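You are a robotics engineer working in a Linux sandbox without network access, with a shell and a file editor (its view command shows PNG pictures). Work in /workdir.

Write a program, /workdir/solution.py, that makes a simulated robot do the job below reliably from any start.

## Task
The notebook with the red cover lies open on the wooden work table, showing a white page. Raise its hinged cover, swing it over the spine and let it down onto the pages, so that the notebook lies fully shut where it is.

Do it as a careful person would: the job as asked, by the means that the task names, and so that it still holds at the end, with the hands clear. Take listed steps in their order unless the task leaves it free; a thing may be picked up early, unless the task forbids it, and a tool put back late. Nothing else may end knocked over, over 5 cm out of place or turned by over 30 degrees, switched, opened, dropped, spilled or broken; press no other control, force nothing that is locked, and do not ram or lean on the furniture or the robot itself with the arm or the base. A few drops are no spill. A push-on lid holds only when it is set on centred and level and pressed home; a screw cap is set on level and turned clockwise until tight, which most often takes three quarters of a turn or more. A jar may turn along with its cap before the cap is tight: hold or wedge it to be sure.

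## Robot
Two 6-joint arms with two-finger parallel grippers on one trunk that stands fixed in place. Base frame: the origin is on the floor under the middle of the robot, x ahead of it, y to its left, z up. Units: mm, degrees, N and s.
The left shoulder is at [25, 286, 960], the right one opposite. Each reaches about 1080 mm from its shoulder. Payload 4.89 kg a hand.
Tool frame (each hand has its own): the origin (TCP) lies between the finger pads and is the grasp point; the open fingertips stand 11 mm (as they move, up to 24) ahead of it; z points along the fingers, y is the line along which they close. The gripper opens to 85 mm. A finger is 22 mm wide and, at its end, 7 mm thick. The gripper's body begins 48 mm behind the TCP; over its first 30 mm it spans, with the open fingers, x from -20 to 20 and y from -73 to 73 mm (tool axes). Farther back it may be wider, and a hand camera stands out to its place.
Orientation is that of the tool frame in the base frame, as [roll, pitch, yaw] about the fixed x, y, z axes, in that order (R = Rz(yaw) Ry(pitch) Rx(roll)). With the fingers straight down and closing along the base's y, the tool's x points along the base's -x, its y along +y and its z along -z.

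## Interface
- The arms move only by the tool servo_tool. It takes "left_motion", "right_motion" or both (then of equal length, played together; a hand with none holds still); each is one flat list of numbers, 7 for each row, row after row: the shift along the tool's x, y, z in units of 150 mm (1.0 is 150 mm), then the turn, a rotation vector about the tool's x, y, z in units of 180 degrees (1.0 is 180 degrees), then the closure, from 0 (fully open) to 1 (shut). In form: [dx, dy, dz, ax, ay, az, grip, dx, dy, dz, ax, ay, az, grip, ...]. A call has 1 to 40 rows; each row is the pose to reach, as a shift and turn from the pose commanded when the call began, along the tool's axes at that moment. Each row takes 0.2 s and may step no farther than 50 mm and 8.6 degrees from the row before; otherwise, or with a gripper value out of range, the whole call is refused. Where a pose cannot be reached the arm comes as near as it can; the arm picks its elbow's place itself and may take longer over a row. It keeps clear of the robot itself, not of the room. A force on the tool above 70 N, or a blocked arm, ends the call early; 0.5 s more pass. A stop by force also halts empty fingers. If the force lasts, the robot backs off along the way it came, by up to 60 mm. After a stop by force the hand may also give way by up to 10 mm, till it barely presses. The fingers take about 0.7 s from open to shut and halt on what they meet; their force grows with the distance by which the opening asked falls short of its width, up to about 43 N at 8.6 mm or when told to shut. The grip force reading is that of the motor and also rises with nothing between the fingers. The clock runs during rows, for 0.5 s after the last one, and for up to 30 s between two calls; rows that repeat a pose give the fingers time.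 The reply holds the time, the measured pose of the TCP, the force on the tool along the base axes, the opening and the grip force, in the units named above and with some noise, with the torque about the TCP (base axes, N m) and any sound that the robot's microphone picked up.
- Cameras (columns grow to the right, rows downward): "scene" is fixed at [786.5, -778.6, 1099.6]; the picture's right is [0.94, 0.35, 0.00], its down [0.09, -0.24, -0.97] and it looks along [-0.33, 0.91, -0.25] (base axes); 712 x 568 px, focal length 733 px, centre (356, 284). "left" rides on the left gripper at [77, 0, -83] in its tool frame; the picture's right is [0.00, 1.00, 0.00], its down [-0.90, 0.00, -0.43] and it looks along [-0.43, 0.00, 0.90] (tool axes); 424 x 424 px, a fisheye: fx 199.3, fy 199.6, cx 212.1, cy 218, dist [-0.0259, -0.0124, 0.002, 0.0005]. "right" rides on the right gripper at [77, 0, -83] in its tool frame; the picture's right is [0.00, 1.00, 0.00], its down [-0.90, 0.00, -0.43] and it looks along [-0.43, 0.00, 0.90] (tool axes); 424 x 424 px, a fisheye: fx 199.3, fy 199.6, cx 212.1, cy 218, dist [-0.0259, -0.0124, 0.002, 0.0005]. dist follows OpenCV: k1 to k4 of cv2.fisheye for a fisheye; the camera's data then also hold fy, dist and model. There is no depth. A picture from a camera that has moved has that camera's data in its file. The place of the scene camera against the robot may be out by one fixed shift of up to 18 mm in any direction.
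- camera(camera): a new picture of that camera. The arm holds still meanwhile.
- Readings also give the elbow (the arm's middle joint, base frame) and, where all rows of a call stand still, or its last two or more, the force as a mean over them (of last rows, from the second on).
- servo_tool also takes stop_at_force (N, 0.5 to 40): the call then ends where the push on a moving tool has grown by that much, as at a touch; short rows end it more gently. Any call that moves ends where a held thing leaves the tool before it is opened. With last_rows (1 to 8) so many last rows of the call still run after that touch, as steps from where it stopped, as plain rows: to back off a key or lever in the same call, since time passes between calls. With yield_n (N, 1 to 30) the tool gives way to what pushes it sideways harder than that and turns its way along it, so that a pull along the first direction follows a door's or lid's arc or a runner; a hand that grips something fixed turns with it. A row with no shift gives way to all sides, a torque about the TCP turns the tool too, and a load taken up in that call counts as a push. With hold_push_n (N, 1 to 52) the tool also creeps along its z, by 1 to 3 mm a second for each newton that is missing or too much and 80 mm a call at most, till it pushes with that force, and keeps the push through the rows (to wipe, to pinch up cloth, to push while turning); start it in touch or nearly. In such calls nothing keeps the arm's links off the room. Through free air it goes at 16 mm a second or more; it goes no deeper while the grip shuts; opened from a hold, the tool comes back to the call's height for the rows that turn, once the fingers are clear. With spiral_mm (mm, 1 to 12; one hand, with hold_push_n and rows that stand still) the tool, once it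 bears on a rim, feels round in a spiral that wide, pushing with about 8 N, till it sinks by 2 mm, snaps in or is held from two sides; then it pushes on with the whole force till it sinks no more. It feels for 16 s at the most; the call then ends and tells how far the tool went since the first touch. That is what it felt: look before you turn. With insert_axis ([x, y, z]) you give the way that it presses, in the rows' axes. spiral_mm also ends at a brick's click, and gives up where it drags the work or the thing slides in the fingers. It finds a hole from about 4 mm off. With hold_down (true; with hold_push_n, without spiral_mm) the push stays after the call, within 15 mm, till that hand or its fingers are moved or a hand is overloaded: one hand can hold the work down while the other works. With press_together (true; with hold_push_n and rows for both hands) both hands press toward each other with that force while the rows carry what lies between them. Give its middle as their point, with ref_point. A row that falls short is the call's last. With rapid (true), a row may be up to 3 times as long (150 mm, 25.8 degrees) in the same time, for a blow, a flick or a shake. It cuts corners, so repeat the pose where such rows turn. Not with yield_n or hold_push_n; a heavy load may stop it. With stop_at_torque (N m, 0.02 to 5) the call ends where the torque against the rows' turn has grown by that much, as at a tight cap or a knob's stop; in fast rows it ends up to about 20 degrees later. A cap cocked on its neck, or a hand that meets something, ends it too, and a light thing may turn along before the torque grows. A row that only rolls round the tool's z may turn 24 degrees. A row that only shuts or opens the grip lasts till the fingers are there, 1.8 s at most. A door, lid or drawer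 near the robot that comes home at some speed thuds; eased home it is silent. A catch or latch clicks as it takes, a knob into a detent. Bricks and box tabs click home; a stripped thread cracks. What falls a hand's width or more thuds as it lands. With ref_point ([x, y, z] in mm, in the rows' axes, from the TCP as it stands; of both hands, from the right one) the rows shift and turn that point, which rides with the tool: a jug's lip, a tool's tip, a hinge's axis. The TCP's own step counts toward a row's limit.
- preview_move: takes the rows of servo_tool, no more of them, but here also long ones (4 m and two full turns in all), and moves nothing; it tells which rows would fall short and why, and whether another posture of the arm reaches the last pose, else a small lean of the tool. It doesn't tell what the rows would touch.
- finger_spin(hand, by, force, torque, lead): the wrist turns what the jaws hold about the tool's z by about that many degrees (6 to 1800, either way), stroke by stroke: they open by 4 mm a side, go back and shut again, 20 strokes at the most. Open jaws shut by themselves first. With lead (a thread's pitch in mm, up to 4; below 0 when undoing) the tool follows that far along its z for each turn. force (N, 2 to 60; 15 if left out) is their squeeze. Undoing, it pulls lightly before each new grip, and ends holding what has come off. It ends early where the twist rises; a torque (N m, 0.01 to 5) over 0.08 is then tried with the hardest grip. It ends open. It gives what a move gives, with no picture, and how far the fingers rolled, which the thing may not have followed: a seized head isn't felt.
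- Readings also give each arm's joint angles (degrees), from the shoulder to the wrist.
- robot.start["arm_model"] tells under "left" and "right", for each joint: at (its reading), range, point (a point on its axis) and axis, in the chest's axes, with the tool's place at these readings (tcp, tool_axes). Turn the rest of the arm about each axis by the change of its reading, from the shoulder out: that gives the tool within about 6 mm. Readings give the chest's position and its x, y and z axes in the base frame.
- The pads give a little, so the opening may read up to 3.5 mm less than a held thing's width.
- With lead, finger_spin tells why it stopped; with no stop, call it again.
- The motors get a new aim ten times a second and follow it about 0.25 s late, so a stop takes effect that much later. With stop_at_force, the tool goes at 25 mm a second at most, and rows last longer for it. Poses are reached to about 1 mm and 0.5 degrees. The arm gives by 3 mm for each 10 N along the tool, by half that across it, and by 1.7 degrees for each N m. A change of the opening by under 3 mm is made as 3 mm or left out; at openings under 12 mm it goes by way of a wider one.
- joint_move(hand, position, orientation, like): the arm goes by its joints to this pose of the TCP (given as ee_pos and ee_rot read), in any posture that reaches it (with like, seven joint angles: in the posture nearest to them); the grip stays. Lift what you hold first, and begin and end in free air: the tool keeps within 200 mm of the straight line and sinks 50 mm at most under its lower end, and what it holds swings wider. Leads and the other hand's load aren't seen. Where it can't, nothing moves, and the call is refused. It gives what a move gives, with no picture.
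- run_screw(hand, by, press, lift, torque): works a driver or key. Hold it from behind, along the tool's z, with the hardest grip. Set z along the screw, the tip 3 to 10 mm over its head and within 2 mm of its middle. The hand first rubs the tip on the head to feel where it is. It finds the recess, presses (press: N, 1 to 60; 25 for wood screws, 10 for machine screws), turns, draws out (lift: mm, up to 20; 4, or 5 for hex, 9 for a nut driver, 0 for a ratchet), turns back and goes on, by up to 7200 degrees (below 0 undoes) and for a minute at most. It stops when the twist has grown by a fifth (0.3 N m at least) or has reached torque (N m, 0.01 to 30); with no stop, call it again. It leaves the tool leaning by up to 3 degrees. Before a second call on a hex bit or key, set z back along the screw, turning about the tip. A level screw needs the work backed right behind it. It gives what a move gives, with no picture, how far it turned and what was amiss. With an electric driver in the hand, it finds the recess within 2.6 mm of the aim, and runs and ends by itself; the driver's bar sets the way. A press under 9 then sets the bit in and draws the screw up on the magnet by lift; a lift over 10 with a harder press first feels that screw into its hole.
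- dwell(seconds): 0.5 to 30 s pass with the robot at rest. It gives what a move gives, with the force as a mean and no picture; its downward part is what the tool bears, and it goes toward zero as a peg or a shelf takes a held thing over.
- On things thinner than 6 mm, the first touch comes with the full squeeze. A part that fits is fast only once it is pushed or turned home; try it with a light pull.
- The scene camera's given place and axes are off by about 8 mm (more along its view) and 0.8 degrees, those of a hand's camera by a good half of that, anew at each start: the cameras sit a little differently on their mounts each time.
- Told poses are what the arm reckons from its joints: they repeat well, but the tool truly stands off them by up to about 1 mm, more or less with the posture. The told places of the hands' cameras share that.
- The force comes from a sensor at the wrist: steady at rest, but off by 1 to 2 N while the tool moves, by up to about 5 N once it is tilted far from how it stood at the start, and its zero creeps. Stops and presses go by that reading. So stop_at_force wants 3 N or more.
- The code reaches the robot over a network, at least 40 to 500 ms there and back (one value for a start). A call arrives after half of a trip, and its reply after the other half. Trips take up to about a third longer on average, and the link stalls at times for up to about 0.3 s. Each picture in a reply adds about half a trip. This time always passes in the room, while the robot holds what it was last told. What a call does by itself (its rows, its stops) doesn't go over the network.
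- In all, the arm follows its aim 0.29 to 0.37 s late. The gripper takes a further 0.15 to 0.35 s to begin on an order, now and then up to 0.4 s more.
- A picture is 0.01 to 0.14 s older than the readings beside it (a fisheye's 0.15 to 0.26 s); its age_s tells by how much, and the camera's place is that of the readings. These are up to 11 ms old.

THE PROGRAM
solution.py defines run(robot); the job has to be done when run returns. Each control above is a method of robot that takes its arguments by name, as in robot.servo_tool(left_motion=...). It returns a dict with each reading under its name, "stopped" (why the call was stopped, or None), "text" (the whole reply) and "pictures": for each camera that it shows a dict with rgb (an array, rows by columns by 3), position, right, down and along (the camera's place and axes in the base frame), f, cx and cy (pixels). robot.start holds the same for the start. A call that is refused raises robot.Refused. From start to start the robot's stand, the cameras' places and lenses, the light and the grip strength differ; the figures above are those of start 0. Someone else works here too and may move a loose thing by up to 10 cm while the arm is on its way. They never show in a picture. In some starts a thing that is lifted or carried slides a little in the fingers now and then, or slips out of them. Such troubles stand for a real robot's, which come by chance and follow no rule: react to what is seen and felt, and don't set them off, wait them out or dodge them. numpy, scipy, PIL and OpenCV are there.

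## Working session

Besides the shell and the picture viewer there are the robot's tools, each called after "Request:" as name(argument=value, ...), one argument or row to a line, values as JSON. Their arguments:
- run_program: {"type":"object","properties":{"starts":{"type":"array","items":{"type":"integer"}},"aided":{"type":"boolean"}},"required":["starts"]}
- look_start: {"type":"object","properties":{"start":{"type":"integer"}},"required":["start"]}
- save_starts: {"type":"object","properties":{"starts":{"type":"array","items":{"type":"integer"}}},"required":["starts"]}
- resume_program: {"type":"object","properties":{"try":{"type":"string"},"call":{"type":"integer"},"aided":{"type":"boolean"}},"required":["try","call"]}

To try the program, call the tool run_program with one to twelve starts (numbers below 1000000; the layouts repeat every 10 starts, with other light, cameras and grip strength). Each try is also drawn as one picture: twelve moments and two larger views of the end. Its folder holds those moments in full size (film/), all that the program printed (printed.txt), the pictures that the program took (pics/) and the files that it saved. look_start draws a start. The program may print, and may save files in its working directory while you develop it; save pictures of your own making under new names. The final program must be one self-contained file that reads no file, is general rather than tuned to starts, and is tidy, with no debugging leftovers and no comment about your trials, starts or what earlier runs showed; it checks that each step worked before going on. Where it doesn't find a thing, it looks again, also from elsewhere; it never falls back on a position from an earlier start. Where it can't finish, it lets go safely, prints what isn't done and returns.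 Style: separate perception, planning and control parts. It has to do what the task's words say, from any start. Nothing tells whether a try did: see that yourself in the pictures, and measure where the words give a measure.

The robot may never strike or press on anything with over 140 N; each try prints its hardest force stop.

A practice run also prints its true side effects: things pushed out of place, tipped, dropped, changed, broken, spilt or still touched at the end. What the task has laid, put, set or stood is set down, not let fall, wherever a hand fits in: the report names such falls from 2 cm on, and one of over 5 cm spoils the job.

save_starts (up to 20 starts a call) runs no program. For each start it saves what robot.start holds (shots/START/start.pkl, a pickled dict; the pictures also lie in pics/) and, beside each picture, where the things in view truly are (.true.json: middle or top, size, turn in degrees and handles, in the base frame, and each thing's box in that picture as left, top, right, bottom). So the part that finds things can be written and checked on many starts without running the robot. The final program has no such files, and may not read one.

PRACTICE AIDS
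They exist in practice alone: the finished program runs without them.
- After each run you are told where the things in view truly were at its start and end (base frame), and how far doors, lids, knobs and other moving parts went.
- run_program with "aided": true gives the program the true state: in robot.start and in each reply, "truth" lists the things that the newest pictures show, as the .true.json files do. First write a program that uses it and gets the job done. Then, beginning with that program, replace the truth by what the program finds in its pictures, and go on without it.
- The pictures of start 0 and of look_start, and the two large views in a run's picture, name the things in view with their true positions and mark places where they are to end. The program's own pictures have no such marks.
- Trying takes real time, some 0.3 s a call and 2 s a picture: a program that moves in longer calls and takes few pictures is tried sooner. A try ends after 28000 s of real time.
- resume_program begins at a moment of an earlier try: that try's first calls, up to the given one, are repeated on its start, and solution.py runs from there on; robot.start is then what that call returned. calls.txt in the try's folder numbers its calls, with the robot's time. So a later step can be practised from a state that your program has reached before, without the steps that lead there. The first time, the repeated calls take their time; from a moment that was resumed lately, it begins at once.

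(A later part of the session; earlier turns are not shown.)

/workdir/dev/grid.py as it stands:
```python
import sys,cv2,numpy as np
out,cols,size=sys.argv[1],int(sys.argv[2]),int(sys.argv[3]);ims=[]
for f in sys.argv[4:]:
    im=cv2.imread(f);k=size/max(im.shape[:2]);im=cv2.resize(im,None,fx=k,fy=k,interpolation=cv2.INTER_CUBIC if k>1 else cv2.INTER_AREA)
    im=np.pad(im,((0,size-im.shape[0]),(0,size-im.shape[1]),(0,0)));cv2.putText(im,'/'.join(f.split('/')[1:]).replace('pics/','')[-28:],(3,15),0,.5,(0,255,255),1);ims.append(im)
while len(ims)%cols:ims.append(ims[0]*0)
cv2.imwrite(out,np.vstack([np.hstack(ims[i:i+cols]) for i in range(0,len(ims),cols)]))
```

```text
right t 46.4 err [-0.1 -0.6 -1. ] 0.26 w 85.2 F [0.1, 0.3, -0.1] J [41.5, 59.2, 0.0, 53.9, 115.4, 126.7, 34.3] stop None []
   cover (-0.0, [710.0, -13.0, 726.0], [[710.0, 152.0, 726.0]]) book ([710.0, 70.0, 723.0], 90.0, 0) None
RESULT e -2

start 3: the program ran to its end; ended at 48 s after 26 calls; force stops 0; side effects: none; picture: runs/004_start3/film.png
truly, at the start (base frame, mm): notebook cover middle [660.0, -145.0, 729.0], turned to 178.0 degrees (shut 0.0, open 178.0); notebook middle [660.0, 20.0, 723.0], turned 90.0 degrees
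truly, at the end (base frame, mm): notebook cover middle [660.0, 20.0, 726.0], turned to -0.0 degrees (shut 0.0, open 178.0); notebook middle [660.0, 20.0, 723.0], turned 90.0 degrees; fresh tissue middle [829.0, 200.0, 721.0], its own corners [[781.0, 255.0, 721.0], [770.0, 156.0, 720.0], [873.0, 145.0, 720.0], [882.0, 244.0, 720.0]], 100% lying open; tape label middle [730.0, -152.0, 722.0], turned -99.0 degrees; tape label middle [762.0, -152.0, 723.0], turned -86.0 degrees; tape label middle [794.0, -152.0, 722.0], turned -79.0 degrees; tongs middle [915.0, -75.0, 735.0], turned 4.0 degrees; spoon middle [840.0, 315.0, 729.0], turned 6.0 degrees; marker pen middle [990.0, -10.0, 729.0], turned -15.0 degrees; tin lid middle [995.0, 200.0, 769.0], turned -50.0 degrees; empty tin middle [995.0, 200.0, 747.0], turned -50.0 degrees; tin lid middle [1062.0, 125.0, 769.0], turned -10.0 degrees; empty tin middle [1062.0, 125.0, 747.0], turned -10.0 degrees
truly, parts that move: notebook cover turns from 0 (shut) to 178 (open) degrees: 178 at the start, -0 to 178 on the way, -0 at the end
7, 39.9, 0.0, 85.1, 129.9, 126.4, 30.7] stop None []
   cover (178.0, [660.0, -63.0, 726.0], [[660.0, -228.0, 732.0]]) book ([660.0, 20.0, 723.0], 90.0, 0) None
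right t 12.7 err [-0.4 -0.2 -0.5] 0.14 w 85.1 F [-0.3, 0.0, -0.3] J [1.5, 32.3, 0.0, 95.0, 128.1, 60.1, 1.8] stop None []
   cover (178.0, [660.0, -63.0, 726.0], [[660.0, -228.0, 732.0]]) book ([660.0, 20.0, 723.0], 90.0, 0) None
right t 16.9 err [ 0.  -0.1  0.2] 0.22 w 29.6 F [0.9, 0.1, 0.3] J [-18.9, 40.7, 0.0, 116.2, 131.8, 39.4, -31.1] stop None []
   cover (178.0, [660.0, -63.0, 726.0], [[660.0, -228.0, 732.0]]) book ([660.0, 20.0, 723.0], 90.0, 0) None
right t 19.0 err [ 0.4 -0.3  0.1] 0.3 w 29.6 F [1.0, -0.2, 0.0] J [-14.3, 41.8, 0.0, 117.3, 140.1, 37.2, -23.6] stop None []
   cover (178.0, [660.0, -63.0, 726.0], [[660.0, -228.0, 732.0]]) book ([660.0, 20.0, 723.0], 90.0, 0) None
right t 23.4 err [ 0.3  0.9 -0.3] 0.23 w 13.7 F [-0.2, -0.1, -0.3] J [0.9, 21.8, 0.0, 117.7, 146.9, 57.7, 4.8] stop None []
   cover (123.7, [660.0, -63.0, 726.0], [[660.0, -154.0, 863.0]]) book ([660.0, 20.0, 723.0], 90.0, 0) None
right t 28.6 err [0.5 0.1 0.1] 0.36 w 21.7 F [-0.3, -0.3, -0.6] J [45.7, 46.4, 0.0, 82.1, 125.4, 137.1, 36.9] stop None []
   cover (40.3, [660.0, -63.0, 726.0], [[660.0, 63.0, 833.0]]) book ([660.0, 20.0, 723.0], 90.0, 0) None
right t 32.7 err [ 0.2 -0.2 -0. ] 0.37 w 30.8 F [-0.2, 0.0, -0.6] J [48.0, 56.6, 0.0, 74.5, 124.6, 137.8, 39.8] stop None []
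   cover (8.2, [660.0, -63.0, 726.0], [[660.0, 101.0, 749.0]]) book ([660.0, 20.0, 723.0], 90.0, 0) None
right t 35.2 err [-0.2 -0.4 -0.3] 0.43 w 30.8 F [-0.3, -0.5, -0.9] J [48.5, 57.8, 0.0, 72.4, 122.4, 138.1, 40.7] stop None []
   cover (4.1, [660.0, -63.0, 726.0], [[660.0, 102.0, 738.0]]) book ([660.0, 20.0, 723.0], 90.0, 0) None
right t 39.0 err [-0.  -0.1  0.1] 0.2 w 30.8 F [0.0, -0.5, -0.5] J [49.1, 59.1, 0.0, 70.3, 121.4, 138.1, 41.6] stop None []
   cover (-0.0, [660.0, -63.0, 726.0], [[660.0, 102.0, 726.0]]) book ([660.0, 20.0, 723.0], 90.0, 0) None
RESULT e -1 None
right t 42.2 err [ 0.3  0.7 -0.4] 0.25 w 85.1 F [-0.4, -0.3, -0.4] J [24.5, 43.1, 0.0, 66.7, 109.9, 89.9, 24.4] stop None []
   cover (-0.0, [660.0, -63.0, 726.0], [[660.0, 102.0, 726.0]]) book ([660.0, 20.0, 723.0], 90.0, 0) None
right t 46.6 err [ 0.2 -0.8 -0.5] 0.25 w 85.1 F [-0.6, -0.2, -0.5] J [41.1, 49.6, 0.0, 73.1, 125.6, 126.6, 33.7] stop None []
   cover (-0.0, [660.0, -63.0, 726.0], [[660.0, 102.0, 726.0]]) book ([660.0, 20.0, 723.0], 90.0, 0) None
RESULT e -1

start 4: the program ran to its end; ended at 51 s after 26 calls; force stops 0; side effects: none; picture: runs/004_start4/film.png
truly, at the start (base frame, mm): notebook cover middle [710.0, -145.0, 729.0], turned to 178.0 degrees (shut 0.0, open 178.0); tape label middle [812.0, -152.0, 723.0], turned -86.0 degrees; notebook middle [710.0, 20.0, 723.0], turned 90.0 degrees; tape label middle [844.0, -152.0, 722.0], turned -79.0 degrees
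truly, at the end (base frame, mm): notebook cover middle [710.0, 20.0, 726.0], turned to -0.0 degrees (shut 0.0, open 178.0); notebook middle [710.0, 20.0, 723.0], turned 90.0 degrees; fresh tissue middle [879.0, 200.0, 721.0], its own corners [[831.0, 255.0, 721.0], [820.0, 156.0, 720.0], [923.0, 145.0, 720.0], [932.0, 244.0, 720.0]], 100% lying open; tape label middle [780.0, -152.0, 722.0], turned -99.0 degrees; tape label middle [812.0, -152.0, 723.0], turned -86.0 degrees; tape label middle [844.0, -152.0, 722.0], turned -79.0 degrees; tongs middle [965.0, -75.0, 735.0], turned 4.0 degrees; spoon middle [890.0, 315.0, 729.0], turned 6.0 degrees; marker pen middle [1040.0, -10.0, 729.0], turned -15.0 degrees; tin lid middle [1045.0, 200.0, 769.0], turned -50.0 degrees; empty tin middle [1045.0, 200.0, 747.0], turned -50.0 degrees; tin lid middle [1112.0, 125.0, 769.0], turned -10.0 degrees; empty tin middle [1112.0, 125.0, 747.0], turned -10.0 degrees
truly, parts that move: notebook cover turns from 0 (shut) to 178 (open) degrees: 178 at the start, -0 to 178 on the way, -0 at the end
, 1.1] J [36.4, 44.1, 0.0, 78.1, 128.9, 126.6, 27.7] stop None []
   cover (178.0, [710.0, -63.0, 726.0], [[710.0, -228.0, 732.0]]) book ([710.0, 20.0, 723.0], 90.0, 0) None
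right t 15.1 err [ 0.   1.5 -0.5] 0.17 w 85.1 F [-0.9, 0.2, -2.1] J [1.5, 37.9, 0.0, 85.3, 123.9, 59.9, 1.7] stop None []
   cover (178.0, [710.0, -63.0, 726.0], [[710.0, -228.0, 732.0]]) book ([710.0, 20.0, 723.0], 90.0, 0) None
right t 19.6 err [-1.  -0.4  0.1] 0.37 w 29.7 F [-1.1, 0.7, -2.0] J [-17.4, 44.2, 0.0, 108.1, 129.2, 38.5, -28.3] stop None []
   cover (178.0, [710.0, -63.0, 726.0], [[710.0, -228.0, 732.0]]) book ([710.0, 20.0, 723.0], 90.0, 0) None
right t 21.9 err [0.1 0.1 0.1] 0.59 w 29.7 F [-1.5, 0.2, -2.4] J [-12.8, 44.9, 0.0, 108.4, 135.8, 37.5, -21.9] stop None []
   cover (178.0, [710.0, -63.0, 726.0], [[710.0, -228.0, 732.0]]) book ([710.0, 20.0, 723.0], 90.0, 0) None
right t 26.2 err [-0.1 -1.   0.2] 0.45 w 14.7 F [-1.0, 0.1, -2.3] J [0.5, 26.5, 0.0, 110.0, 144.0, 57.2, 4.7] stop None []
   cover (124.4, [710.0, -63.0, 726.0], [[710.0, -156.0, 862.0]]) book ([710.0, 20.0, 723.0], 90.0, 0) None
right t 31.7 err [ 0.1  0.5 -0.9] 0.34 w 21.6 F [1.3, -0.4, 1.5] J [43.1, 50.0, 0.0, 76.1, 126.2, 137.2, 32.6] stop None []
   cover (39.8, [710.0, -63.0, 726.0], [[710.0, 64.0, 832.0]]) book ([710.0, 20.0, 723.0], 90.0, 0) None
right t 36.0 err [-0.4 -0.3  0.6] 0.53 w 30.8 F [0.2, -0.6, 1.7] J [45.3, 59.9, 0.0, 68.1, 124.6, 137.9, 35.4] stop None []
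   cover (8.0, [710.0, -63.0, 726.0], [[710.0, 101.0, 749.0]]) book ([710.0, 20.0, 723.0], 90.0, 0) None
right t 38.9 err [-0.1 -0.1 -0.7] 0.22 w 30.8 F [0.6, 0.1, 0.7] J [45.9, 61.5, 0.0, 65.4, 122.6, 138.3, 36.5] stop None []
   cover (2.5, [710.0, -63.0, 726.0], [[710.0, 102.0, 733.0]]) book ([710.0, 20.0, 723.0], 90.0, 0) None
right t 42.6 err [ 0.2 -0.2  0. ] 0.32 w 30.8 F [0.5, -0.7, 1.2] J [46.5, 63.1, 0.0, 62.4, 120.0, 138.3, 38.0] stop None []
   cover (-0.0, [710.0, -63.0, 726.0], [[710.0, 102.0, 726.0]]) book ([710.0, 20.0, 723.0], 90.0, 0) thud
RESULT e 2 thud
right t 45.9 err [0.3 0.9 0.9] 0.36 w 85.1 F [0.0, 0.4, 0.1] J [23.2, 49.4, 0.0, 55.0, 104.4, 90.2, 22.9] stop None []
   cover (-0.0, [710.0, -63.0, 726.0], [[710.0, 102.0, 726.0]]) book ([710.0, 20.0, 723.0], 90.0, 0) None
right t 49.6 err [-0.1  0.7  0.1] 0.31 w 85.1 F [0.2, -1.3, 1.0] J [38.9, 54.1, 0.0, 64.6, 122.9, 126.7, 31.5] stop None []
   cover (-0.0, [710.0, -63.0, 726.0], [[710.0, 102.0, 726.0]]) book ([710.0, 20.0, 723.0], 90.0, 0) None
RESULT e 2

start 5: the program ran to its end; ended at 45 s after 26 calls; force stops 0; side effects: none; picture: runs/004_start5/film.png
truly, at the start (base frame, mm): notebook cover middle [710.0, -95.0, 729.0], turned to 178.0 degrees (shut 0.0, open 178.0)
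truly, at the end (base frame, mm): notebook cover middle [710.0, 70.0, 726.0], turned to -0.0 degrees (shut 0.0, open 178.0); notebook middle [710.0, 70.0, 723.0], turned 90.0 degrees; fresh tissue middle [879.0, 250.0, 721.0], its own corners [[831.0, 305.0, 721.0], [820.0, 206.0, 720.0], [923.0, 195.0, 720.0], [932.0, 294.0, 720.0]], 100% lying open; tape label middle [780.0, -102.0, 722.0], turned -99.0 degrees; tape label middle [812.0, -102.0, 723.0], turned -86.0 degrees; tape label middle [844.0, -102.0, 722.0], turned -79.0 degrees; tongs middle [965.0, -25.0, 735.0], turned 4.0 degrees; spoon middle [890.0, 365.0, 729.0], turned 6.0 degrees; marker pen middle [1040.0, 40.0, 729.0], turned -15.0 degrees; tin lid middle [1045.0, 250.0, 769.0], turned -50.0 degrees; empty tin middle [1045.0, 250.0, 747.0], turned -50.0 degrees; tin lid middle [1112.0, 175.0, 769.0], turned -10.0 degrees; empty tin middle [1112.0, 175.0, 747.0], turned -10.0 degrees
truly, parts that move: notebook cover turns from 0 (shut) to 178 (open) degrees: 178 at the start, -0 to 178 on the way, -0 at the end
, 1.4] J [39.3, 48.3, 0.0, 69.0, 121.6, 126.5, 31.6] stop None []
   cover (178.0, [710.0, -13.0, 726.0], [[710.0, -178.0, 732.0]]) book ([710.0, 70.0, 723.0], 90.0, 0) None
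right t 11.6 err [-0.3  1.   0.7] 0.3 w 85.1 F [2.6, 0.1, -0.1] J [5.7, 39.4, 0.0, 83.0, 126.0, 60.4, 6.6] stop None []
   cover (178.0, [710.0, -13.0, 726.0], [[710.0, -178.0, 732.0]]) book ([710.0, 70.0, 723.0], 90.0, 0) None
right t 15.5 err [ 0.3 -0.5 -0.5] 0.17 w 29.6 F [3.6, 0.4, 0.2] J [-12.5, 45.3, 0.0, 108.4, 136.2, 36.9, -21.3] stop None []
   cover (178.0, [710.0, -13.0, 726.0], [[710.0, -178.0, 732.0]]) book ([710.0, 70.0, 723.0], 90.0, 0) None
right t 17.2 err [-0.1 -0.  -0.1] 0.1 w 29.6 F [3.9, -0.1, -0.4] J [-8.0, 46.4, 0.0, 108.3, 143.4, 35.8, -13.8] stop None []
   cover (178.0, [710.0, -13.0, 726.0], [[710.0, -178.0, 732.0]]) book ([710.0, 70.0, 723.0], 90.0, 0) None
right t 21.3 err [-0.4  0.   0.2] 0.22 w 13.7 F [2.0, 0.1, -0.3] J [5.8, 28.6, 0.0, 107.3, 146.6, 58.7, 10.6] stop None []
   cover (124.0, [710.0, -13.0, 726.0], [[710.0, -105.0, 863.0]]) book ([710.0, 70.0, 723.0], 90.0, 0) None
right t 26.9 err [ 0.2 -0.   0.6] 0.14 w 21.7 F [-2.4, 2.3, 1.7] J [45.7, 54.4, 0.0, 66.0, 117.6, 137.0, 36.3] stop None []
   cover (40.6, [710.0, -13.0, 726.0], [[710.0, 113.0, 833.0]]) book ([710.0, 70.0, 723.0], 90.0, 0) None
right t 31.2 err [0.1 0.1 0.1] 0.44 w 30.8 F [-2.3, 3.4, 1.6] J [47.7, 65.0, 0.0, 56.0, 114.4, 137.7, 39.7] stop None []
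   cover (8.2, [710.0, -13.0, 726.0], [[710.0, 151.0, 750.0]]) book ([710.0, 70.0, 723.0], 90.0, 0) None
right t 33.7 err [ 0.1  0.1 -0.4] 0.32 w 30.8 F [-2.6, 2.6, 1.7] J [48.3, 66.5, 0.0, 53.6, 113.3, 138.1, 39.9] stop None []
   cover (3.4, [710.0, -13.0, 726.0], [[710.0, 152.0, 736.0]]) book ([710.0, 70.0, 723.0], 90.0, 0) None
right t 37.2 err [-0.2  0.1  0. ] 0.22 w 30.8 F [-2.0, 2.8, 1.5] J [48.8, 68.5, 0.0, 49.9, 110.4, 138.0, 41.5] stop None []
   cover (-0.0, [710.0, -13.0, 726.0], [[710.0, 152.0, 726.0]]) book ([710.0, 70.0, 723.0], 90.0, 0) thud
RESULT e 1 thud
right t 40.2 err [-0.3  0.   1.2] 0.54 w 84.7 F [0.0, 0.2, -0.1] J [26.2, 53.6, 0.0, 47.2, 101.4, 89.9, 26.0] stop None []
   cover (-0.0, [710.0, -13.0, 726.0], [[710.0, 152.0, 726.0]]) book ([710.0, 70.0, 723.0], 90.0, 0) None
right t 43.5 err [-0.4 -0.2  0. ] 0.45 w 84.7 F [-1.7, 1.9, 1.3] J [41.6, 59.3, 0.0, 53.5, 114.7, 126.9, 34.6] stop None []
   cover (-0.0, [710.0, -13.0, 726.0], [[710.0, 152.0, 726.0]]) book ([710.0, 70.0, 723.0], 90.0, 0) None
RESULT e 1

start 6: the program ran to its end; ended at 50 s after 26 calls; force stops 0; side effects: none; picture: runs/004_start6/film.png
truly, at the start (base frame, mm): notebook cover middle [660.0, -145.0, 729.0], turned to 178.0 degrees (shut 0.0, open 178.0); notebook middle [660.0, 20.0, 723.0], turned 90.0 degrees
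truly, at the end (base frame, mm): notebook cover middle [660.0, 20.0, 726.0], turned to -0.0 degrees (shut 0.0, open 178.0); notebook middle [660.0, 20.0, 723.0], turned 90.0 degrees; fresh tissue middle [829.0, 200.0, 721.0], its own corners [[781.0, 255.0, 721.0], [770.0, 156.0, 720.0], [873.0, 145.0, 720.0], [882.0, 244.0, 720.0]], 100% lying open; tape label middle [730.0, -152.0, 722.0], turned -99.0 degrees; tape label middle [762.0, -152.0, 723.0], turned -86.0 degrees; tape label middle [794.0, -152.0, 722.0], turned -79.0 degrees; tongs middle [915.0, -75.0, 735.0], turned 4.0 degrees; spoon middle [840.0, 315.0, 729.0], turned 6.0 degrees; marker pen middle [990.0, -10.0, 729.0], turned -15.0 degrees; tin lid middle [995.0, 200.0, 769.0], turned -50.0 degrees; empty tin middle [995.0, 200.0, 747.0], turned -50.0 degrees; tin lid middle [1062.0, 125.0, 769.0], turned -10.0 degrees; empty tin middle [1062.0, 125.0, 747.0], turned -10.0 degrees
truly, parts that move: notebook cover turns from 0 (shut) to 178 (open) degrees: 178 at the start, -0 to 178 on the way, -0 at the end
 J [38.7, 39.8, 0.0, 85.4, 130.2, 126.3, 30.7] stop None []
   cover (178.0, [660.0, -63.0, 726.0], [[660.0, -228.0, 732.0]]) book ([660.0, 20.0, 723.0], 90.0, 0) None
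right t 13.8 err [ 0.2 -0.1  0.5] 0.51 w 85.2 F [1.0, 0.9, 1.1] J [1.7, 32.3, 0.0, 94.9, 128.2, 60.5, 2.0] stop None []
   cover (178.0, [660.0, -63.0, 726.0], [[660.0, -228.0, 732.0]]) book ([660.0, 20.0, 723.0], 90.0, 0) None
right t 18.4 err [-0.1  0.6 -0.1] 0.49 w 30.5 F [2.6, 0.5, 0.9] J [-18.9, 41.0, 0.0, 116.0, 131.4, 39.0, -31.4] stop None []
   cover (178.0, [660.0, -63.0, 726.0], [[660.0, -228.0, 732.0]]) book ([660.0, 20.0, 723.0], 90.0, 0) None
right t 20.8 err [ 0.3 -0.4 -0.6] 0.28 w 30.5 F [3.6, 0.5, 1.4] J [-14.2, 41.8, 0.0, 117.3, 140.3, 37.3, -23.5] stop None []
   cover (178.0, [660.0, -63.0, 726.0], [[660.0, -228.0, 732.0]]) book ([660.0, 20.0, 723.0], 90.0, 0) None
right t 25.1 err [-0.6  0.2 -0.8] 0.31 w 14.5 F [1.8, 0.1, 0.5] J [0.8, 21.8, 0.0, 117.8, 146.9, 57.5, 4.4] stop None []
   cover (123.7, [660.0, -63.0, 726.0], [[660.0, -154.0, 863.0]]) book ([660.0, 20.0, 723.0], 90.0, 0) None
right t 30.6 err [ 1.5  0.3 -0.9] 0.54 w 22.5 F [-1.4, 0.8, -0.9] J [45.7, 46.6, 0.0, 81.9, 125.2, 137.2, 36.8] stop None []
   cover (39.8, [660.0, -63.0, 726.0], [[660.0, 64.0, 832.0]]) book ([660.0, 20.0, 723.0], 90.0, 0) None
right t 35.0 err [-0.2  0.8  0.7] 0.49 w 28.5 F [-1.0, 1.7, -0.9] J [48.1, 56.5, 0.0, 74.6, 124.7, 137.8, 39.9] stop None []
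   cover (8.3, [660.0, -63.0, 726.0], [[660.0, 101.0, 750.0]]) book ([660.0, 20.0, 723.0], 90.0, 0) None
right t 37.5 err [ 0.2 -0.2 -0.5] 0.33 w 28.5 F [-1.4, 0.9, -1.5] J [48.5, 57.7, 0.0, 72.9, 123.2, 138.3, 40.6] stop None []
   cover (4.8, [660.0, -63.0, 726.0], [[660.0, 102.0, 740.0]]) book ([660.0, 20.0, 723.0], 90.0, 0) None
right t 41.1 err [ 0.1 -0.8 -0.5] 0.25 w 28.5 F [-1.1, 0.9, -1.5] J [48.9, 59.0, 0.0, 70.5, 121.6, 137.8, 41.2] stop None []
   cover (-0.0, [660.0, -63.0, 726.0], [[660.0, 102.0, 726.0]]) book ([660.0, 20.0, 723.0], 90.0, 0) None
RESULT e -2 None
right t 44.5 err [-0.5  1.   1.3] 0.25 w 85.2 F [0.5, 0.4, 0.2] J [24.7, 43.0, 0.0, 66.6, 109.8, 90.2, 24.8] stop None []
   cover (-0.0, [660.0, -63.0, 726.0], [[660.0, 102.0, 726.0]]) book ([660.0, 20.0, 723.0], 90.0, 0) None
right t 48.2 err [-0.8 -0.   0.3] 0.45 w 85.2 F [-0.9, 0.8, -1.1] J [41.3, 49.6, 0.0, 73.1, 125.3, 127.0, 33.7] stop None []
   cover (-0.0, [660.0, -63.0, 726.0], [[660.0, 102.0, 726.0]]) book ([660.0, 20.0, 723.0], 90.0, 0) None
RESULT e -2

start 7: the program ran to its end; ended at 45 s after 26 calls; force stops 0; side effects: none; picture: runs/004_start7/film.png
truly, at the start (base frame, mm): notebook cover middle [710.0, -145.0, 729.0], turned to 178.0 degrees (shut 0.0, open 178.0); notebook middle [710.0, 20.0, 723.0], turned 90.0 degrees
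truly, at the end (base frame, mm): notebook cover middle [710.0, 20.0, 730.0], turned to 2.8 degrees (shut 0.0, open 178.0); notebook middle [710.0, 20.0, 723.0], turned 90.0 degrees; fresh tissue middle [879.0, 200.0, 721.0], its own corners [[831.0, 255.0, 721.0], [820.0, 156.0, 720.0], [923.0, 145.0, 720.0], [932.0, 245.0, 720.0]], 100% lying open; tape label middle [780.0, -152.0, 722.0], turned -99.0 degrees; tape label middle [812.0, -152.0, 723.0], turned -86.0 degrees; tape label middle [844.0, -152.0, 722.0], turned -79.0 degrees; tongs middle [965.0, -75.0, 735.0], turned 4.0 degrees; spoon middle [890.0, 315.0, 729.0], turned 6.0 degrees; marker pen middle [1040.0, -10.0, 729.0], turned -15.0 degrees; tin lid middle [1045.0, 200.0, 769.0], turned -50.0 degrees; empty tin middle [1045.0, 200.0, 747.0], turned -50.0 degrees; tin lid middle [1112.0, 125.0, 769.0], turned -10.0 degrees; empty tin middle [1112.0, 125.0, 747.0], turned -10.0 degrees
truly, parts that move: notebook cover turns from 0 (shut) to 178 (open) degrees: 178 at the start, 2.8 to 178 on the way, 2.8 at the end
, 2.5] J [36.2, 44.0, 0.0, 77.7, 128.1, 126.1, 28.0] stop None []
   cover (178.0, [710.0, -63.0, 726.0], [[710.0, -227.0, 732.0]]) book ([710.0, 20.0, 723.0], 90.0, 0) None
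right t 12.3 err [ 0.1 -0.   0.2] 0.28 w 85.2 F [-0.2, -2.7, -0.9] J [1.5, 37.7, 0.0, 85.4, 124.2, 60.2, 1.7] stop None []
   cover (178.0, [710.0, -63.0, 726.0], [[710.0, -227.0, 732.0]]) book ([710.0, 20.0, 723.0], 90.0, 0) None
right t 16.2 err [ 0.2  0.4 -0.1] 0.5 w 29.6 F [-0.7, -5.3, -0.7] J [-17.3, 44.4, 0.0, 107.5, 128.2, 38.4, -29.2] stop None []
   cover (178.0, [710.0, -63.0, 726.0], [[710.0, -227.0, 732.0]]) book ([710.0, 20.0, 723.0], 90.0, 0) None
right t 18.0 err [ 0.4  0.1 -0.4] 0.41 w 29.6 F [-0.6, -5.3, -1.2] J [-12.9, 45.1, 0.0, 108.4, 136.0, 37.2, -21.3] stop None []
   cover (178.0, [710.0, -63.0, 726.0], [[710.0, -227.0, 732.0]]) book ([710.0, 20.0, 723.0], 90.0, 0) None
right t 22.2 err [-0.3  0.1 -0.2] 0.37 w 13.6 F [-1.1, -3.5, -1.5] J [0.7, 26.5, 0.0, 110.1, 144.6, 57.5, 4.6] stop None []
   cover (123.9, [710.0, -62.0, 726.0], [[710.0, -155.0, 863.0]]) book ([710.0, 20.0, 723.0], 90.0, 0) None
right t 27.2 err [0.1 0.2 0. ] 0.33 w 20.7 F [1.0, 0.8, 2.8] J [43.1, 50.0, 0.0, 75.9, 125.8, 137.3, 32.5] stop None []
   cover (40.3, [710.0, -62.0, 726.0], [[710.0, 63.0, 833.0]]) book ([710.0, 20.0, 723.0], 90.0, 0) None
right t 31.1 err [-0.2  0.1 -0. ] 0.27 w 29.9 F [1.1, 0.5, 2.7] J [45.4, 60.1, 0.0, 67.9, 124.3, 138.3, 36.1] stop None []
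   cover (8.2, [710.0, -63.0, 726.0], [[710.0, 101.0, 750.0]]) book ([710.0, 20.0, 723.0], 90.0, 0) None
right t 33.6 err [ 0.8 -0.3 -0.1] 0.26 w 29.9 F [0.7, 0.7, 2.9] J [45.8, 61.5, 0.0, 65.2, 122.0, 138.4, 36.8] stop None []
   cover (3.7, [710.0, -63.0, 726.0], [[710.0, 102.0, 737.0]]) book ([710.0, 20.0, 723.0], 90.0, 0) None
right t 37.3 err [-0.6  0.8 -0.2] 0.32 w 29.9 F [0.9, 1.0, 3.0] J [46.5, 63.0, 0.0, 62.5, 120.1, 138.3, 37.8] stop None []
   cover (2.8, [710.0, -63.0, 726.0], [[710.0, 102.0, 734.0]]) book ([710.0, 20.0, 723.0], 90.0, 0) None
RESULT e 1 None
right t 40.4 err [ 0.7 -1.3 -0.4] 0.5 w 85.2 F [-0.3, 0.2, -0.3] J [22.9, 49.2, 0.0, 55.7, 105.0, 89.8, 22.4] stop None []
   cover (2.8, [710.0, -63.0, 726.0], [[710.0, 102.0, 734.0]]) book ([710.0, 20.0, 723.0], 90.0, 0) None
right t 43.5 err [-0.4  0.4  0.7] 0.27 w 85.2 F [0.3, 0.8, 2.2] J [38.9, 53.8, 0.0, 65.2, 123.7, 126.5, 31.0] stop None []
   cover (2.8, [710.0, -63.0, 726.0], [[710.0, 102.0, 734.0]]) book ([710.0, 20.0, 723.0], 90.0, 0) None
RESULT e 1

start 8: the program ran to its end; ended at 43 s after 26 calls; force stops 0; side effects: none; picture: runs/004_start8/film.png
truly, at the start (base frame, mm): notebook cover middle [710.0, -95.0, 729.0], turned to 178.0 degrees (shut 0.0, open 178.0); tape label middle [844.0, -102.0, 722.0], turned -79.0 degrees; notebook middle [710.0, 70.0, 723.0], turned 90.0 degrees
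truly, at the end (base frame, mm): notebook cover middle [710.0, 70.0, 726.0], turned to -0.0 degrees (shut 0.0, open 178.0); notebook middle [710.0, 70.0, 723.0], turned 90.0 degrees; fresh tissue middle [879.0, 250.0, 721.0], its own corners [[831.0, 305.0, 721.0], [820.0, 206.0, 720.0], [923.0, 195.0, 720.0], [932.0, 294.0, 720.0]], 100% lying open; tape label middle [780.0, -102.0, 722.0], turned -99.0 degrees; tape label middle [812.0, -102.0, 723.0], turned -86.0 degrees; tape label middle [844.0, -102.0, 722.0], turned -79.0 degrees; tongs middle [965.0, -25.0, 735.0], turned 4.0 degrees; spoon middle [890.0, 365.0, 729.0], turned 6.0 degrees; marker pen middle [1040.0, 40.0, 729.0], turned -15.0 degrees; tin lid middle [1045.0, 250.0, 769.0], turned -50.0 degrees; empty tin middle [1045.0, 250.0, 747.0], turned -50.0 degrees; tin lid middle [1112.0, 175.0, 769.0], turned -10.0 degrees; empty tin middle [1112.0, 175.0, 747.0], turned -10.0 degrees
truly, parts that move: notebook cover turns from 0 (shut) to 178 (open) degrees: 178 at the start, -0 to 178 on the way, -0 at the end
39.4, 48.3, 0.0, 69.0, 121.5, 126.7, 31.8] stop None []
   cover (178.0, [710.0, -13.0, 726.0], [[710.0, -178.0, 732.0]]) book ([710.0, 70.0, 723.0], 90.0, 0) None
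right t 12.0 err [ 0.6 -0.  -0.9] 0.22 w 85.1 F [1.3, 0.6, -0.2] J [5.5, 39.7, 0.0, 82.9, 125.6, 59.9, 6.2] stop None []
   cover (178.0, [710.0, -13.0, 726.0], [[710.0, -178.0, 732.0]]) book ([710.0, 70.0, 723.0], 90.0, 0) None
right t 15.8 err [-0.8 -0.   0.1] 0.14 w 30.4 F [2.7, -0.7, -0.7] J [-12.5, 45.1, 0.0, 108.6, 136.4, 37.0, -21.1] stop None []
   cover (178.0, [710.0, -13.0, 726.0], [[710.0, -178.0, 732.0]]) book ([710.0, 70.0, 723.0], 90.0, 0) None
right t 17.5 err [ 0.7 -0.   0.1] 0.14 w 30.4 F [2.7, -0.8, -1.2] J [-8.0, 46.5, 0.0, 108.2, 143.4, 35.9, -13.7] stop None []
   cover (178.0, [710.0, -13.0, 726.0], [[710.0, -178.0, 732.0]]) book ([710.0, 70.0, 723.0], 90.0, 0) None
right t 21.0 err [-0.5 -0.4 -0. ] 0.11 w 16.0 F [1.5, -0.3, -1.2] J [5.7, 28.6, 0.0, 107.5, 146.8, 58.4, 10.5] stop None []
   cover (124.6, [710.0, -12.0, 726.0], [[710.0, -106.0, 862.0]]) book ([710.0, 70.0, 723.0], 90.0, 0) None
right t 26.0 err [ 0.4  0.5 -0.1] 0.25 w 22.0 F [-2.2, 0.7, -0.1] J [45.6, 54.5, 0.0, 65.8, 117.4, 136.8, 36.6] stop None []
   cover (40.2, [710.0, -12.0, 726.0], [[710.0, 114.0, 833.0]]) book ([710.0, 70.0, 723.0], 90.0, 0) None
right t 29.7 err [ 0.2 -1.  -0. ] 0.15 w 31.2 F [-1.4, 1.4, -0.6] J [47.7, 65.1, 0.0, 56.2, 114.7, 138.1, 39.5] stop None []
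   cover (8.4, [710.0, -12.0, 726.0], [[710.0, 151.0, 750.0]]) book ([710.0, 70.0, 723.0], 90.0, 0) None
right t 32.4 err [ 0.4  0.5 -0.3] 0.13 w 31.2 F [-1.4, 0.8, -0.5] J [48.3, 66.8, 0.0, 52.8, 112.4, 138.0, 40.3] stop None []
   cover (2.8, [710.0, -12.0, 726.0], [[710.0, 152.0, 734.0]]) book ([710.0, 70.0, 723.0], 90.0, 0) None
right t 35.9 err [-0.7  0.1  0.4] 0.33 w 31.2 F [-2.0, 0.5, -0.4] J [48.9, 68.3, 0.0, 50.4, 111.3, 138.0, 41.1] stop None []
   cover (-0.0, [710.0, -12.0, 726.0], [[710.0, 153.0, 726.0]]) book ([710.0, 70.0, 723.0], 90.0, 0) thud
RESULT e 2 thud
right t 39.0 err [0.6 0.8 1. ] 0.42 w 85.1 F [-1.0, 0.8, -0.9] J [26.4, 54.4, 0.0, 45.6, 99.9, 90.3, 26.1] stop None []
   cover (-0.0, [710.0, -12.0, 726.0], [[710.0, 153.0, 726.0]]) book ([710.0, 70.0, 723.0], 90.0, 0) None
right t 42.0 err [-0.2  0.1 -0.1] 0.38 w 85.1 F [-1.2, 0.4, -0.5] J [41.6, 59.3, 0.0, 53.6, 115.1, 126.9, 34.8] stop None []
   cover (-0.0, [710.0, -12.0, 726.0], [[710.0, 153.0, 726.0]]) book ([710.0, 70.0, 723.0], 90.0, 0) None
RESULT e 2

start 9: the program ran to its end; ended at 47 s after 26 calls; force stops 0; side effects: none; picture: runs/004_start9/film.png
truly, at the start (base frame, mm): notebook cover middle [710.0, -145.0, 729.0], turned to 178.0 degrees (shut 0.0, open 178.0); notebook middle [710.0, 20.0, 723.0], turned 90.0 degrees; fresh tissue middle [879.0, 200.0, 721.0], its own corners [[831.0, 255.0, 721.0], [820.0, 156.0, 720.0], [923.0, 145.0, 720.0], [932.0, 244.0, 720.0]], 100% lying open
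truly, at the end (base frame, mm): notebook cover middle [710.0, 20.0, 726.0], turned to -0.0 degrees (shut 0.0, open 178.0); notebook middle [710.0, 20.0, 723.0], turned 90.0 degrees; fresh tissue middle [879.0, 200.0, 721.0], its own corners [[831.0, 255.0, 721.0], [820.0, 156.0, 720.0], [923.0, 145.0, 720.0], [932.0, 244.0, 720.0]], 100% lying open; tape label middle [780.0, -152.0, 722.0], turned -99.0 degrees; tape label middle [812.0, -152.0, 723.0], turned -86.0 degrees; tape label middle [844.0, -152.0, 722.0], turned -79.0 degrees; tongs middle [965.0, -75.0, 735.0], turned 4.0 degrees; spoon middle [890.0, 315.0, 729.0], turned 6.0 degrees; marker pen middle [1040.0, -10.0, 729.0], turned -15.0 degrees; tin lid middle [1045.0, 200.0, 769.0], turned -50.0 degrees; empty tin middle [1045.0, 200.0, 747.0], turned -50.0 degrees; tin lid middle [1112.0, 125.0, 769.0], turned -10.0 degrees; empty tin middle [1112.0, 125.0, 747.0], turned -10.0 degrees
truly, parts that move: notebook cover turns from 0 (shut) to 178 (open) degrees: 178 at the start, -0 to 178 on the way, -0 at the end
2, 0.2] J [36.2, 44.0, 0.0, 77.8, 128.5, 126.1, 27.9] stop None []
   cover (178.0, [710.0, -63.0, 726.0], [[710.0, -228.0, 732.0]]) book ([710.0, 20.0, 723.0], 90.0, 0) None
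right t 13.2 err [ 0.2 -0.6 -0.8] 0.32 w 85.3 F [0.1, -0.1, 1.9] J [1.5, 37.9, 0.0, 85.3, 123.9, 60.4, 1.5] stop None []
   cover (178.0, [710.0, -63.0, 726.0], [[710.0, -228.0, 732.0]]) book ([710.0, 20.0, 723.0], 90.0, 0) None
right t 17.5 err [-0.2  1.   0.1] 0.25 w 30.0 F [0.8, -1.4, 2.8] J [-17.2, 44.3, 0.0, 107.9, 129.2, 38.4, -28.3] stop None []
   cover (178.0, [710.0, -63.0, 726.0], [[710.0, -228.0, 732.0]]) book ([710.0, 20.0, 723.0], 90.0, 0) None
right t 19.6 err [-0.1 -0.2 -0.1] 0.28 w 30.0 F [1.1, -1.5, 2.1] J [-13.0, 45.0, 0.0, 108.6, 135.9, 37.0, -21.6] stop None []
   cover (178.0, [710.0, -63.0, 726.0], [[710.0, -228.0, 732.0]]) book ([710.0, 20.0, 723.0], 90.0, 0) None
right t 23.2 err [-1.3 -0.4  0.1] 0.44 w 16.5 F [0.4, -0.6, 1.9] J [0.6, 26.4, 0.0, 110.1, 144.1, 57.5, 4.2] stop None []
   cover (124.4, [710.0, -62.0, 726.0], [[710.0, -156.0, 862.0]]) book ([710.0, 20.0, 723.0], 90.0, 0) None
right t 28.6 err [0.3 0.2 0.2] 0.27 w 21.6 F [0.5, -1.2, 1.0] J [43.0, 49.8, 0.0, 76.1, 126.0, 136.9, 32.7] stop None []
   cover (40.4, [710.0, -62.0, 726.0], [[710.0, 63.0, 833.0]]) book ([710.0, 20.0, 723.0], 90.0, 0) None
right t 32.7 err [-0.3  0.1 -0. ] 0.3 w 30.8 F [0.6, -0.6, 1.0] J [45.4, 60.2, 0.0, 67.6, 123.7, 138.4, 35.9] stop None []
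   cover (8.2, [710.0, -62.0, 726.0], [[710.0, 101.0, 750.0]]) book ([710.0, 20.0, 723.0], 90.0, 0) None
right t 35.3 err [ 0.5 -0.2 -0.3] 0.25 w 30.8 F [1.4, -1.2, 0.4] J [45.9, 61.4, 0.0, 65.4, 122.7, 138.2, 36.6] stop None []
   cover (3.0, [710.0, -62.0, 726.0], [[710.0, 102.0, 735.0]]) book ([710.0, 20.0, 723.0], 90.0, 0) None
right t 39.1 err [-0.1 -0.   0. ] 0.26 w 30.8 F [0.7, -1.1, 0.1] J [46.5, 63.0, 0.0, 62.5, 120.2, 138.3, 37.6] stop None []
   cover (-0.0, [710.0, -62.0, 726.0], [[710.0, 103.0, 726.0]]) book ([710.0, 20.0, 723.0], 90.0, 0) thud
RESULT e 2 thud
right t 42.4 err [-0.9  0.1  0.6] 0.5 w 85.3 F [0.0, -0.3, 0.5] J [23.1, 48.9, 0.0, 56.1, 105.4, 90.2, 23.1] stop None []
   cover (-0.0, [710.0, -62.0, 726.0], [[710.0, 103.0, 726.0]]) book ([710.0, 20.0, 723.0], 90.0, 0) None
right t 45.9 err [-0.1 -0.   0.8] 0.36 w 85.3 F [0.9, -1.1, 1.2] J [38.8, 53.9, 0.0, 64.6, 122.8, 126.3, 31.0] stop None []
   cover (-0.0, [710.0, -62.0, 726.0], [[710.0, 103.0, 726.0]]) book ([710.0, 20.0, 723.0], 90.0, 0) None
RESULT e 2

start 10: the program ran to its end; ended at 43 s after 26 calls; force stops 0; side effects: none; picture: runs/004_start10/film.png
truly, at the start (base frame, mm): notebook cover middle [660.0, -145.0, 729.0], turned to 178.0 degrees (shut 0.0, open 178.0); notebook middle [660.0, 20.0, 723.0], turned 90.0 degrees; tape label middle [794.0, -152.0, 722.0], turned -79.0 degrees; fresh tissue middle [829.0, 200.0, 721.0], its own corners [[781.0, 255.0, 721.0], [770.0, 156.0, 720.0], [873.0, 145.0, 720.0], [882.0, 244.0, 720.0]], 100% lying open
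truly, at the end (base frame, mm): notebook cover middle [660.0, 20.0, 726.0], turned to -0.0 degrees (shut 0.0, open 178.0); notebook middle [660.0, 20.0, 723.0], turned 90.0 degrees; fresh tissue middle [829.0, 200.0, 721.0], its own corners [[781.0, 255.0, 721.0], [770.0, 156.0, 720.0], [873.0, 145.0, 720.0], [882.0, 244.0, 720.0]], 100% lying open; tape label middle [730.0, -152.0, 722.0], turned -99.0 degrees; tape label middle [762.0, -152.0, 723.0], turned -86.0 degrees; tape label middle [794.0, -152.0, 722.0], turned -79.0 degrees; tongs middle [915.0, -75.0, 735.0], turned 4.0 degrees; spoon middle [840.0, 315.0, 729.0], turned 6.0 degrees; marker pen middle [990.0, -10.0, 729.0], turned -15.0 degrees; tin lid middle [995.0, 200.0, 769.0], turned -50.0 degrees; empty tin middle [995.0, 200.0, 747.0], turned -50.0 degrees; tin lid middle [1062.0, 125.0, 769.0], turned -10.0 degrees; empty tin middle [1062.0, 125.0, 747.0], turned -10.0 degrees
truly, parts that move: notebook cover turns from 0 (shut) to 178 (open) degrees: 178 at the start, -0 to 178 on the way, -0 at the end
[38.7, 39.9, 0.0, 84.9, 129.3, 126.6, 31.0] stop None []
   cover (178.0, [660.0, -63.0, 726.0], [[660.0, -228.0, 732.0]]) book ([660.0, 20.0, 723.0], 90.0, 0) None
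right t 11.7 err [ 0.4  0.3 -0.8] 0.32 w 85.3 F [1.3, 1.5, 1.8] J [1.6, 32.4, 0.0, 95.2, 128.7, 60.2, 1.9] stop None []
   cover (178.0, [660.0, -63.0, 726.0], [[660.0, -228.0, 732.0]]) book ([660.0, 20.0, 723.0], 90.0, 0) None
right t 15.6 err [0.2 0.3 0.6] 0.2 w 30.2 F [1.5, 1.8, 3.5] J [-18.9, 40.7, 0.0, 116.2, 132.0, 39.3, -31.1] stop None []
   cover (178.0, [660.0, -63.0, 726.0], [[660.0, -228.0, 732.0]]) book ([660.0, 20.0, 723.0], 90.0, 0) None
right t 17.4 err [-0.4  0.2  0.1] 0.47 w 30.2 F [1.5, 1.0, 2.9] J [-14.2, 41.8, 0.0, 116.9, 138.7, 37.3, -24.2] stop None []
   cover (178.0, [660.0, -63.0, 726.0], [[660.0, -228.0, 732.0]]) book ([660.0, 20.0, 723.0], 90.0, 0) None
right t 20.9 err [ 0.3 -0.5 -0.5] 0.32 w 16.6 F [0.9, 0.5, 1.1] J [0.8, 21.7, 0.0, 117.9, 147.2, 57.8, 5.0] stop None []
   cover (124.5, [660.0, -63.0, 726.0], [[660.0, -156.0, 862.0]]) book ([660.0, 20.0, 723.0], 90.0, 0) None
right t 26.0 err [-0.   0.4 -0.2] 0.39 w 20.5 F [-2.1, -1.8, -1.4] J [45.8, 46.4, 0.0, 82.3, 125.7, 137.3, 36.7] stop None []
   cover (40.3, [660.0, -63.0, 726.0], [[660.0, 63.0, 833.0]]) book ([660.0, 20.0, 723.0], 90.0, 0) None
right t 29.8 err [ 0.4  0.6 -0.1] 0.32 w 29.2 F [-1.9, -1.1, -1.6] J [48.1, 56.8, 0.0, 74.2, 124.2, 138.0, 39.7] stop None []
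   cover (8.0, [660.0, -63.0, 726.0], [[660.0, 101.0, 749.0]]) book ([660.0, 20.0, 723.0], 90.0, 0) None
right t 32.1 err [-0.2 -0.4 -0.3] 0.44 w 29.2 F [-2.2, -1.5, -1.5] J [48.4, 57.5, 0.0, 73.0, 123.3, 138.0, 40.9] stop None []
   cover (4.8, [660.0, -63.0, 726.0], [[660.0, 102.0, 740.0]]) book ([660.0, 20.0, 723.0], 90.0, 0) None
right t 35.8 err [-0.2  0.3  0.4] 0.32 w 29.2 F [-2.0, -2.0, -1.7] J [49.0, 59.0, 0.0, 70.5, 121.7, 137.9, 41.0] stop None []
   cover (-0.0, [660.0, -63.0, 726.0], [[660.0, 102.0, 726.0]]) book ([660.0, 20.0, 723.0], 90.0, 0) None
RESULT e -2 None
right t 38.9 err [-0.3 -0.6  0.7] 0.33 w 85.3 F [-0.7, 0.8, -0.3] J [24.5, 42.9, 0.0, 67.0, 110.0, 89.9, 24.8] stop None []
   cover (-0.0, [660.0, -63.0, 726.0], [[660.0, 102.0, 726.0]]) book ([660.0, 20.0, 723.0], 90.0, 0) None
right t 42.1 err [-0.8 -0.  -0.2] 0.22 w 85.3 F [-1.1, -0.9, -1.1] J [41.3, 49.6, 0.0, 72.9, 125.1, 126.7, 33.9] stop None []
   cover (-0.0, [660.0, -63.0, 726.0], [[660.0, 102.0, 726.0]]) book ([660.0, 20.0, 723.0], 90.0, 0) None
RESULT e -2

start 11: the program ran to its end; ended at 52 s after 26 calls; force stops 0; side effects: none; picture: runs/004_start11/film.png
truly, at the start (base frame, mm): notebook cover middle [710.0, -145.0, 729.0], turned to 178.0 degrees (shut 0.0, open 178.0); notebook middle [710.0, 20.0, 723.0], turned 90.0 degrees; fresh tissue middle [879.0, 200.0, 721.0], its own corners [[831.0, 255.0, 721.0], [820.0, 156.0, 720.0], [923.0, 145.0, 720.0], [932.0, 244.0, 720.0]], 100% lying open
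truly, at the end (base frame, mm): notebook cover middle [710.0, 20.0, 726.0], turned to -0.0 degrees (shut 0.0, open 178.0); notebook middle [710.0, 20.0, 723.0], turned 90.0 degrees; fresh tissue middle [879.0, 200.0, 721.0], its own corners [[831.0, 255.0, 721.0], [820.0, 156.0, 720.0], [923.0, 145.0, 720.0], [932.0, 244.0, 720.0]], 100% lying open; tape label middle [780.0, -152.0, 722.0], turned -99.0 degrees; tape label middle [812.0, -152.0, 723.0], turned -86.0 degrees; tape label middle [844.0, -152.0, 722.0], turned -79.0 degrees; tongs middle [965.0, -75.0, 735.0], turned 4.0 degrees; spoon middle [890.0, 315.0, 729.0], turned 6.0 degrees; marker pen middle [1040.0, -10.0, 729.0], turned -15.0 degrees; tin lid middle [1045.0, 200.0, 769.0], turned -50.0 degrees; empty tin middle [1045.0, 200.0, 747.0], turned -50.0 degrees; tin lid middle [1112.0, 125.0, 769.0], turned -10.0 degrees; empty tin middle [1112.0, 125.0, 747.0], turned -10.0 degrees
truly, parts that move: notebook cover turns from 0 (shut) to 178 (open) degrees: 178 at the start, -0 to 178 on the way, -0 at the end
1.3, -0.4] J [36.2, 44.2, 0.0, 77.8, 128.5, 126.3, 27.9] stop None []
   cover (178.0, [710.0, -63.0, 726.0], [[710.0, -228.0, 732.0]]) book ([710.0, 20.0, 723.0], 90.0, 0) None
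right t 15.6 err [-0.2 -0.1  0.9] 0.2 w 85.2 F [0.2, -0.5, 0.9] J [1.5, 37.7, 0.0, 85.3, 123.8, 60.2, 1.7] stop None []
   cover (178.0, [710.0, -63.0, 726.0], [[710.0, -228.0, 732.0]]) book ([710.0, 20.0, 723.0], 90.0, 0) None
right t 21.0 err [-0.1  0.3 -0. ] 0.22 w 30.4 F [0.0, -0.9, 1.0] J [-17.2, 44.3, 0.0, 107.7, 128.9, 38.7, -28.6] stop None []
   cover (178.0, [710.0, -63.0, 726.0], [[710.0, -228.0, 732.0]]) book ([710.0, 20.0, 723.0], 90.0, 0) None
right t 23.2 err [0.4 0.3 0.1] 0.41 w 30.4 F [0.4, -0.9, 1.0] J [-13.0, 45.2, 0.0, 108.4, 135.7, 36.8, -21.6] stop None []
   cover (178.0, [710.0, -63.0, 726.0], [[710.0, -228.0, 732.0]]) book ([710.0, 20.0, 723.0], 90.0, 0) None
right t 26.9 err [-0.7 -0.1  0.2] 0.39 w 16.4 F [0.6, -0.1, 0.0] J [0.6, 26.5, 0.0, 110.1, 144.4, 57.4, 4.5] stop None []
   cover (124.2, [710.0, -63.0, 726.0], [[710.0, -155.0, 862.0]]) book ([710.0, 20.0, 723.0], 90.0, 0) None
right t 32.4 err [-0.   0.1 -0.9] 0.48 w 20.8 F [0.4, 1.1, -0.1] J [43.1, 50.1, 0.0, 75.8, 125.6, 137.4, 32.8] stop None []
   cover (39.9, [710.0, -63.0, 726.0], [[710.0, 64.0, 832.0]]) book ([710.0, 20.0, 723.0], 90.0, 0) None
right t 36.6 err [-0.3  0.1 -0.5] 0.17 w 29.6 F [1.0, 1.0, -0.3] J [45.4, 60.2, 0.0, 67.7, 124.1, 138.2, 35.8] stop None []
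   cover (7.5, [710.0, -63.0, 726.0], [[710.0, 101.0, 748.0]]) book ([710.0, 20.0, 723.0], 90.0, 0) None
right t 39.1 err [0.4 0.1 0.3] 0.17 w 29.6 F [0.4, 0.8, -1.2] J [45.8, 61.3, 0.0, 65.4, 122.5, 138.1, 36.5] stop None []
   cover (3.1, [710.0, -63.0, 726.0], [[710.0, 102.0, 735.0]]) book ([710.0, 20.0, 723.0], 90.0, 0) None
right t 43.0 err [-0.2 -0.4  0.2] 0.17 w 29.6 F [0.2, 0.6, -0.1] J [46.4, 62.8, 0.0, 63.1, 120.9, 138.1, 37.4] stop None []
   cover (-0.0, [710.0, -63.0, 726.0], [[710.0, 102.0, 726.0]]) book ([710.0, 20.0, 723.0], 90.0, 0) thud
RESULT e 1 thud
right t 46.3 err [-1.2  0.5  0.9] 0.57 w 84.8 F [0.0, 0.0, 0.6] J [23.0, 48.8, 0.0, 56.3, 105.6, 89.8, 23.0] stop None []
   cover (-0.0, [710.0, -63.0, 726.0], [[710.0, 102.0, 726.0]]) book ([710.0, 20.0, 723.0], 90.0, 0) None
right t 50.2 err [ 0.4 -0.6 -0.7] 0.38 w 84.8 F [0.3, 0.7, -0.4] J [38.9, 54.1, 0.0, 64.8, 123.2, 127.0, 31.0] stop None []
   cover (-0.0, [710.0, -63.0, 726.0], [[710.0, 102.0, 726.0]]) book ([710.0, 20.0, 723.0], 90.0, 0) None
RESULT e 1
```

```bash
cd /workdir; ls runs/004_start7/pics | grep png; cat runs/004_start7/calls.txt | tr '\n' ';'; python3 dev/grid.py dev/g.png 2 760 runs/004_start7/pics/02[36]_right.png runs/004_start1/pics/02[36]_right.png
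```

```text
000_left.png
000_right.png
000_scene.png
005_right.png
008_right.png
012_right.png
014_right.png
018_right.png
021_right.png
029_right.png
032_right.png
1 2.9 s servo_tool;2 5.4 s servo_tool;3 6.5 s dwell;4 6.6 s camera;5 8.7 s servo_tool;6 9.7 s dwell;7 9.8 s camera;8 12.3 s servo_tool;9 13.4 s dwell;10 13.4 s camera;11 16.2 s servo_tool;12 16.3 s camera;13 18.0 s servo_tool;14 22.2 s servo_tool;15 22.3 s camera;16 27.2 s servo_tool;17 27.3 s camera;18 31.1 s servo_tool;19 33.6 s servo_tool;20 37.3 s servo_tool;21 40.4 s servo_tool;22 41.5 s dwell;23 41.5 s camera;24 43.5 s servo_tool;25 44.5 s dwell;26 44.6 s camera;[ WARN:0@0.006] global loadsave.cpp:275 findDecoder imread_('runs/004_start7/pics/02[36]_right.png'): can't open/read file: check file path/integrity
Traceback (most recent call last):
  File "/workdir/dev/grid.py", line 4, in <module>
    im=cv2.imread(f);k=size/max(im.shape[:2]);im=cv2.resize(im,None,fx=k,fy=k,interpolation=cv2.INTER_CUBIC if k>1 else cv2.INTER_AREA)
                                ^^^^^^^^
AttributeError: 'NoneType' object has no attribute 'shape'
```

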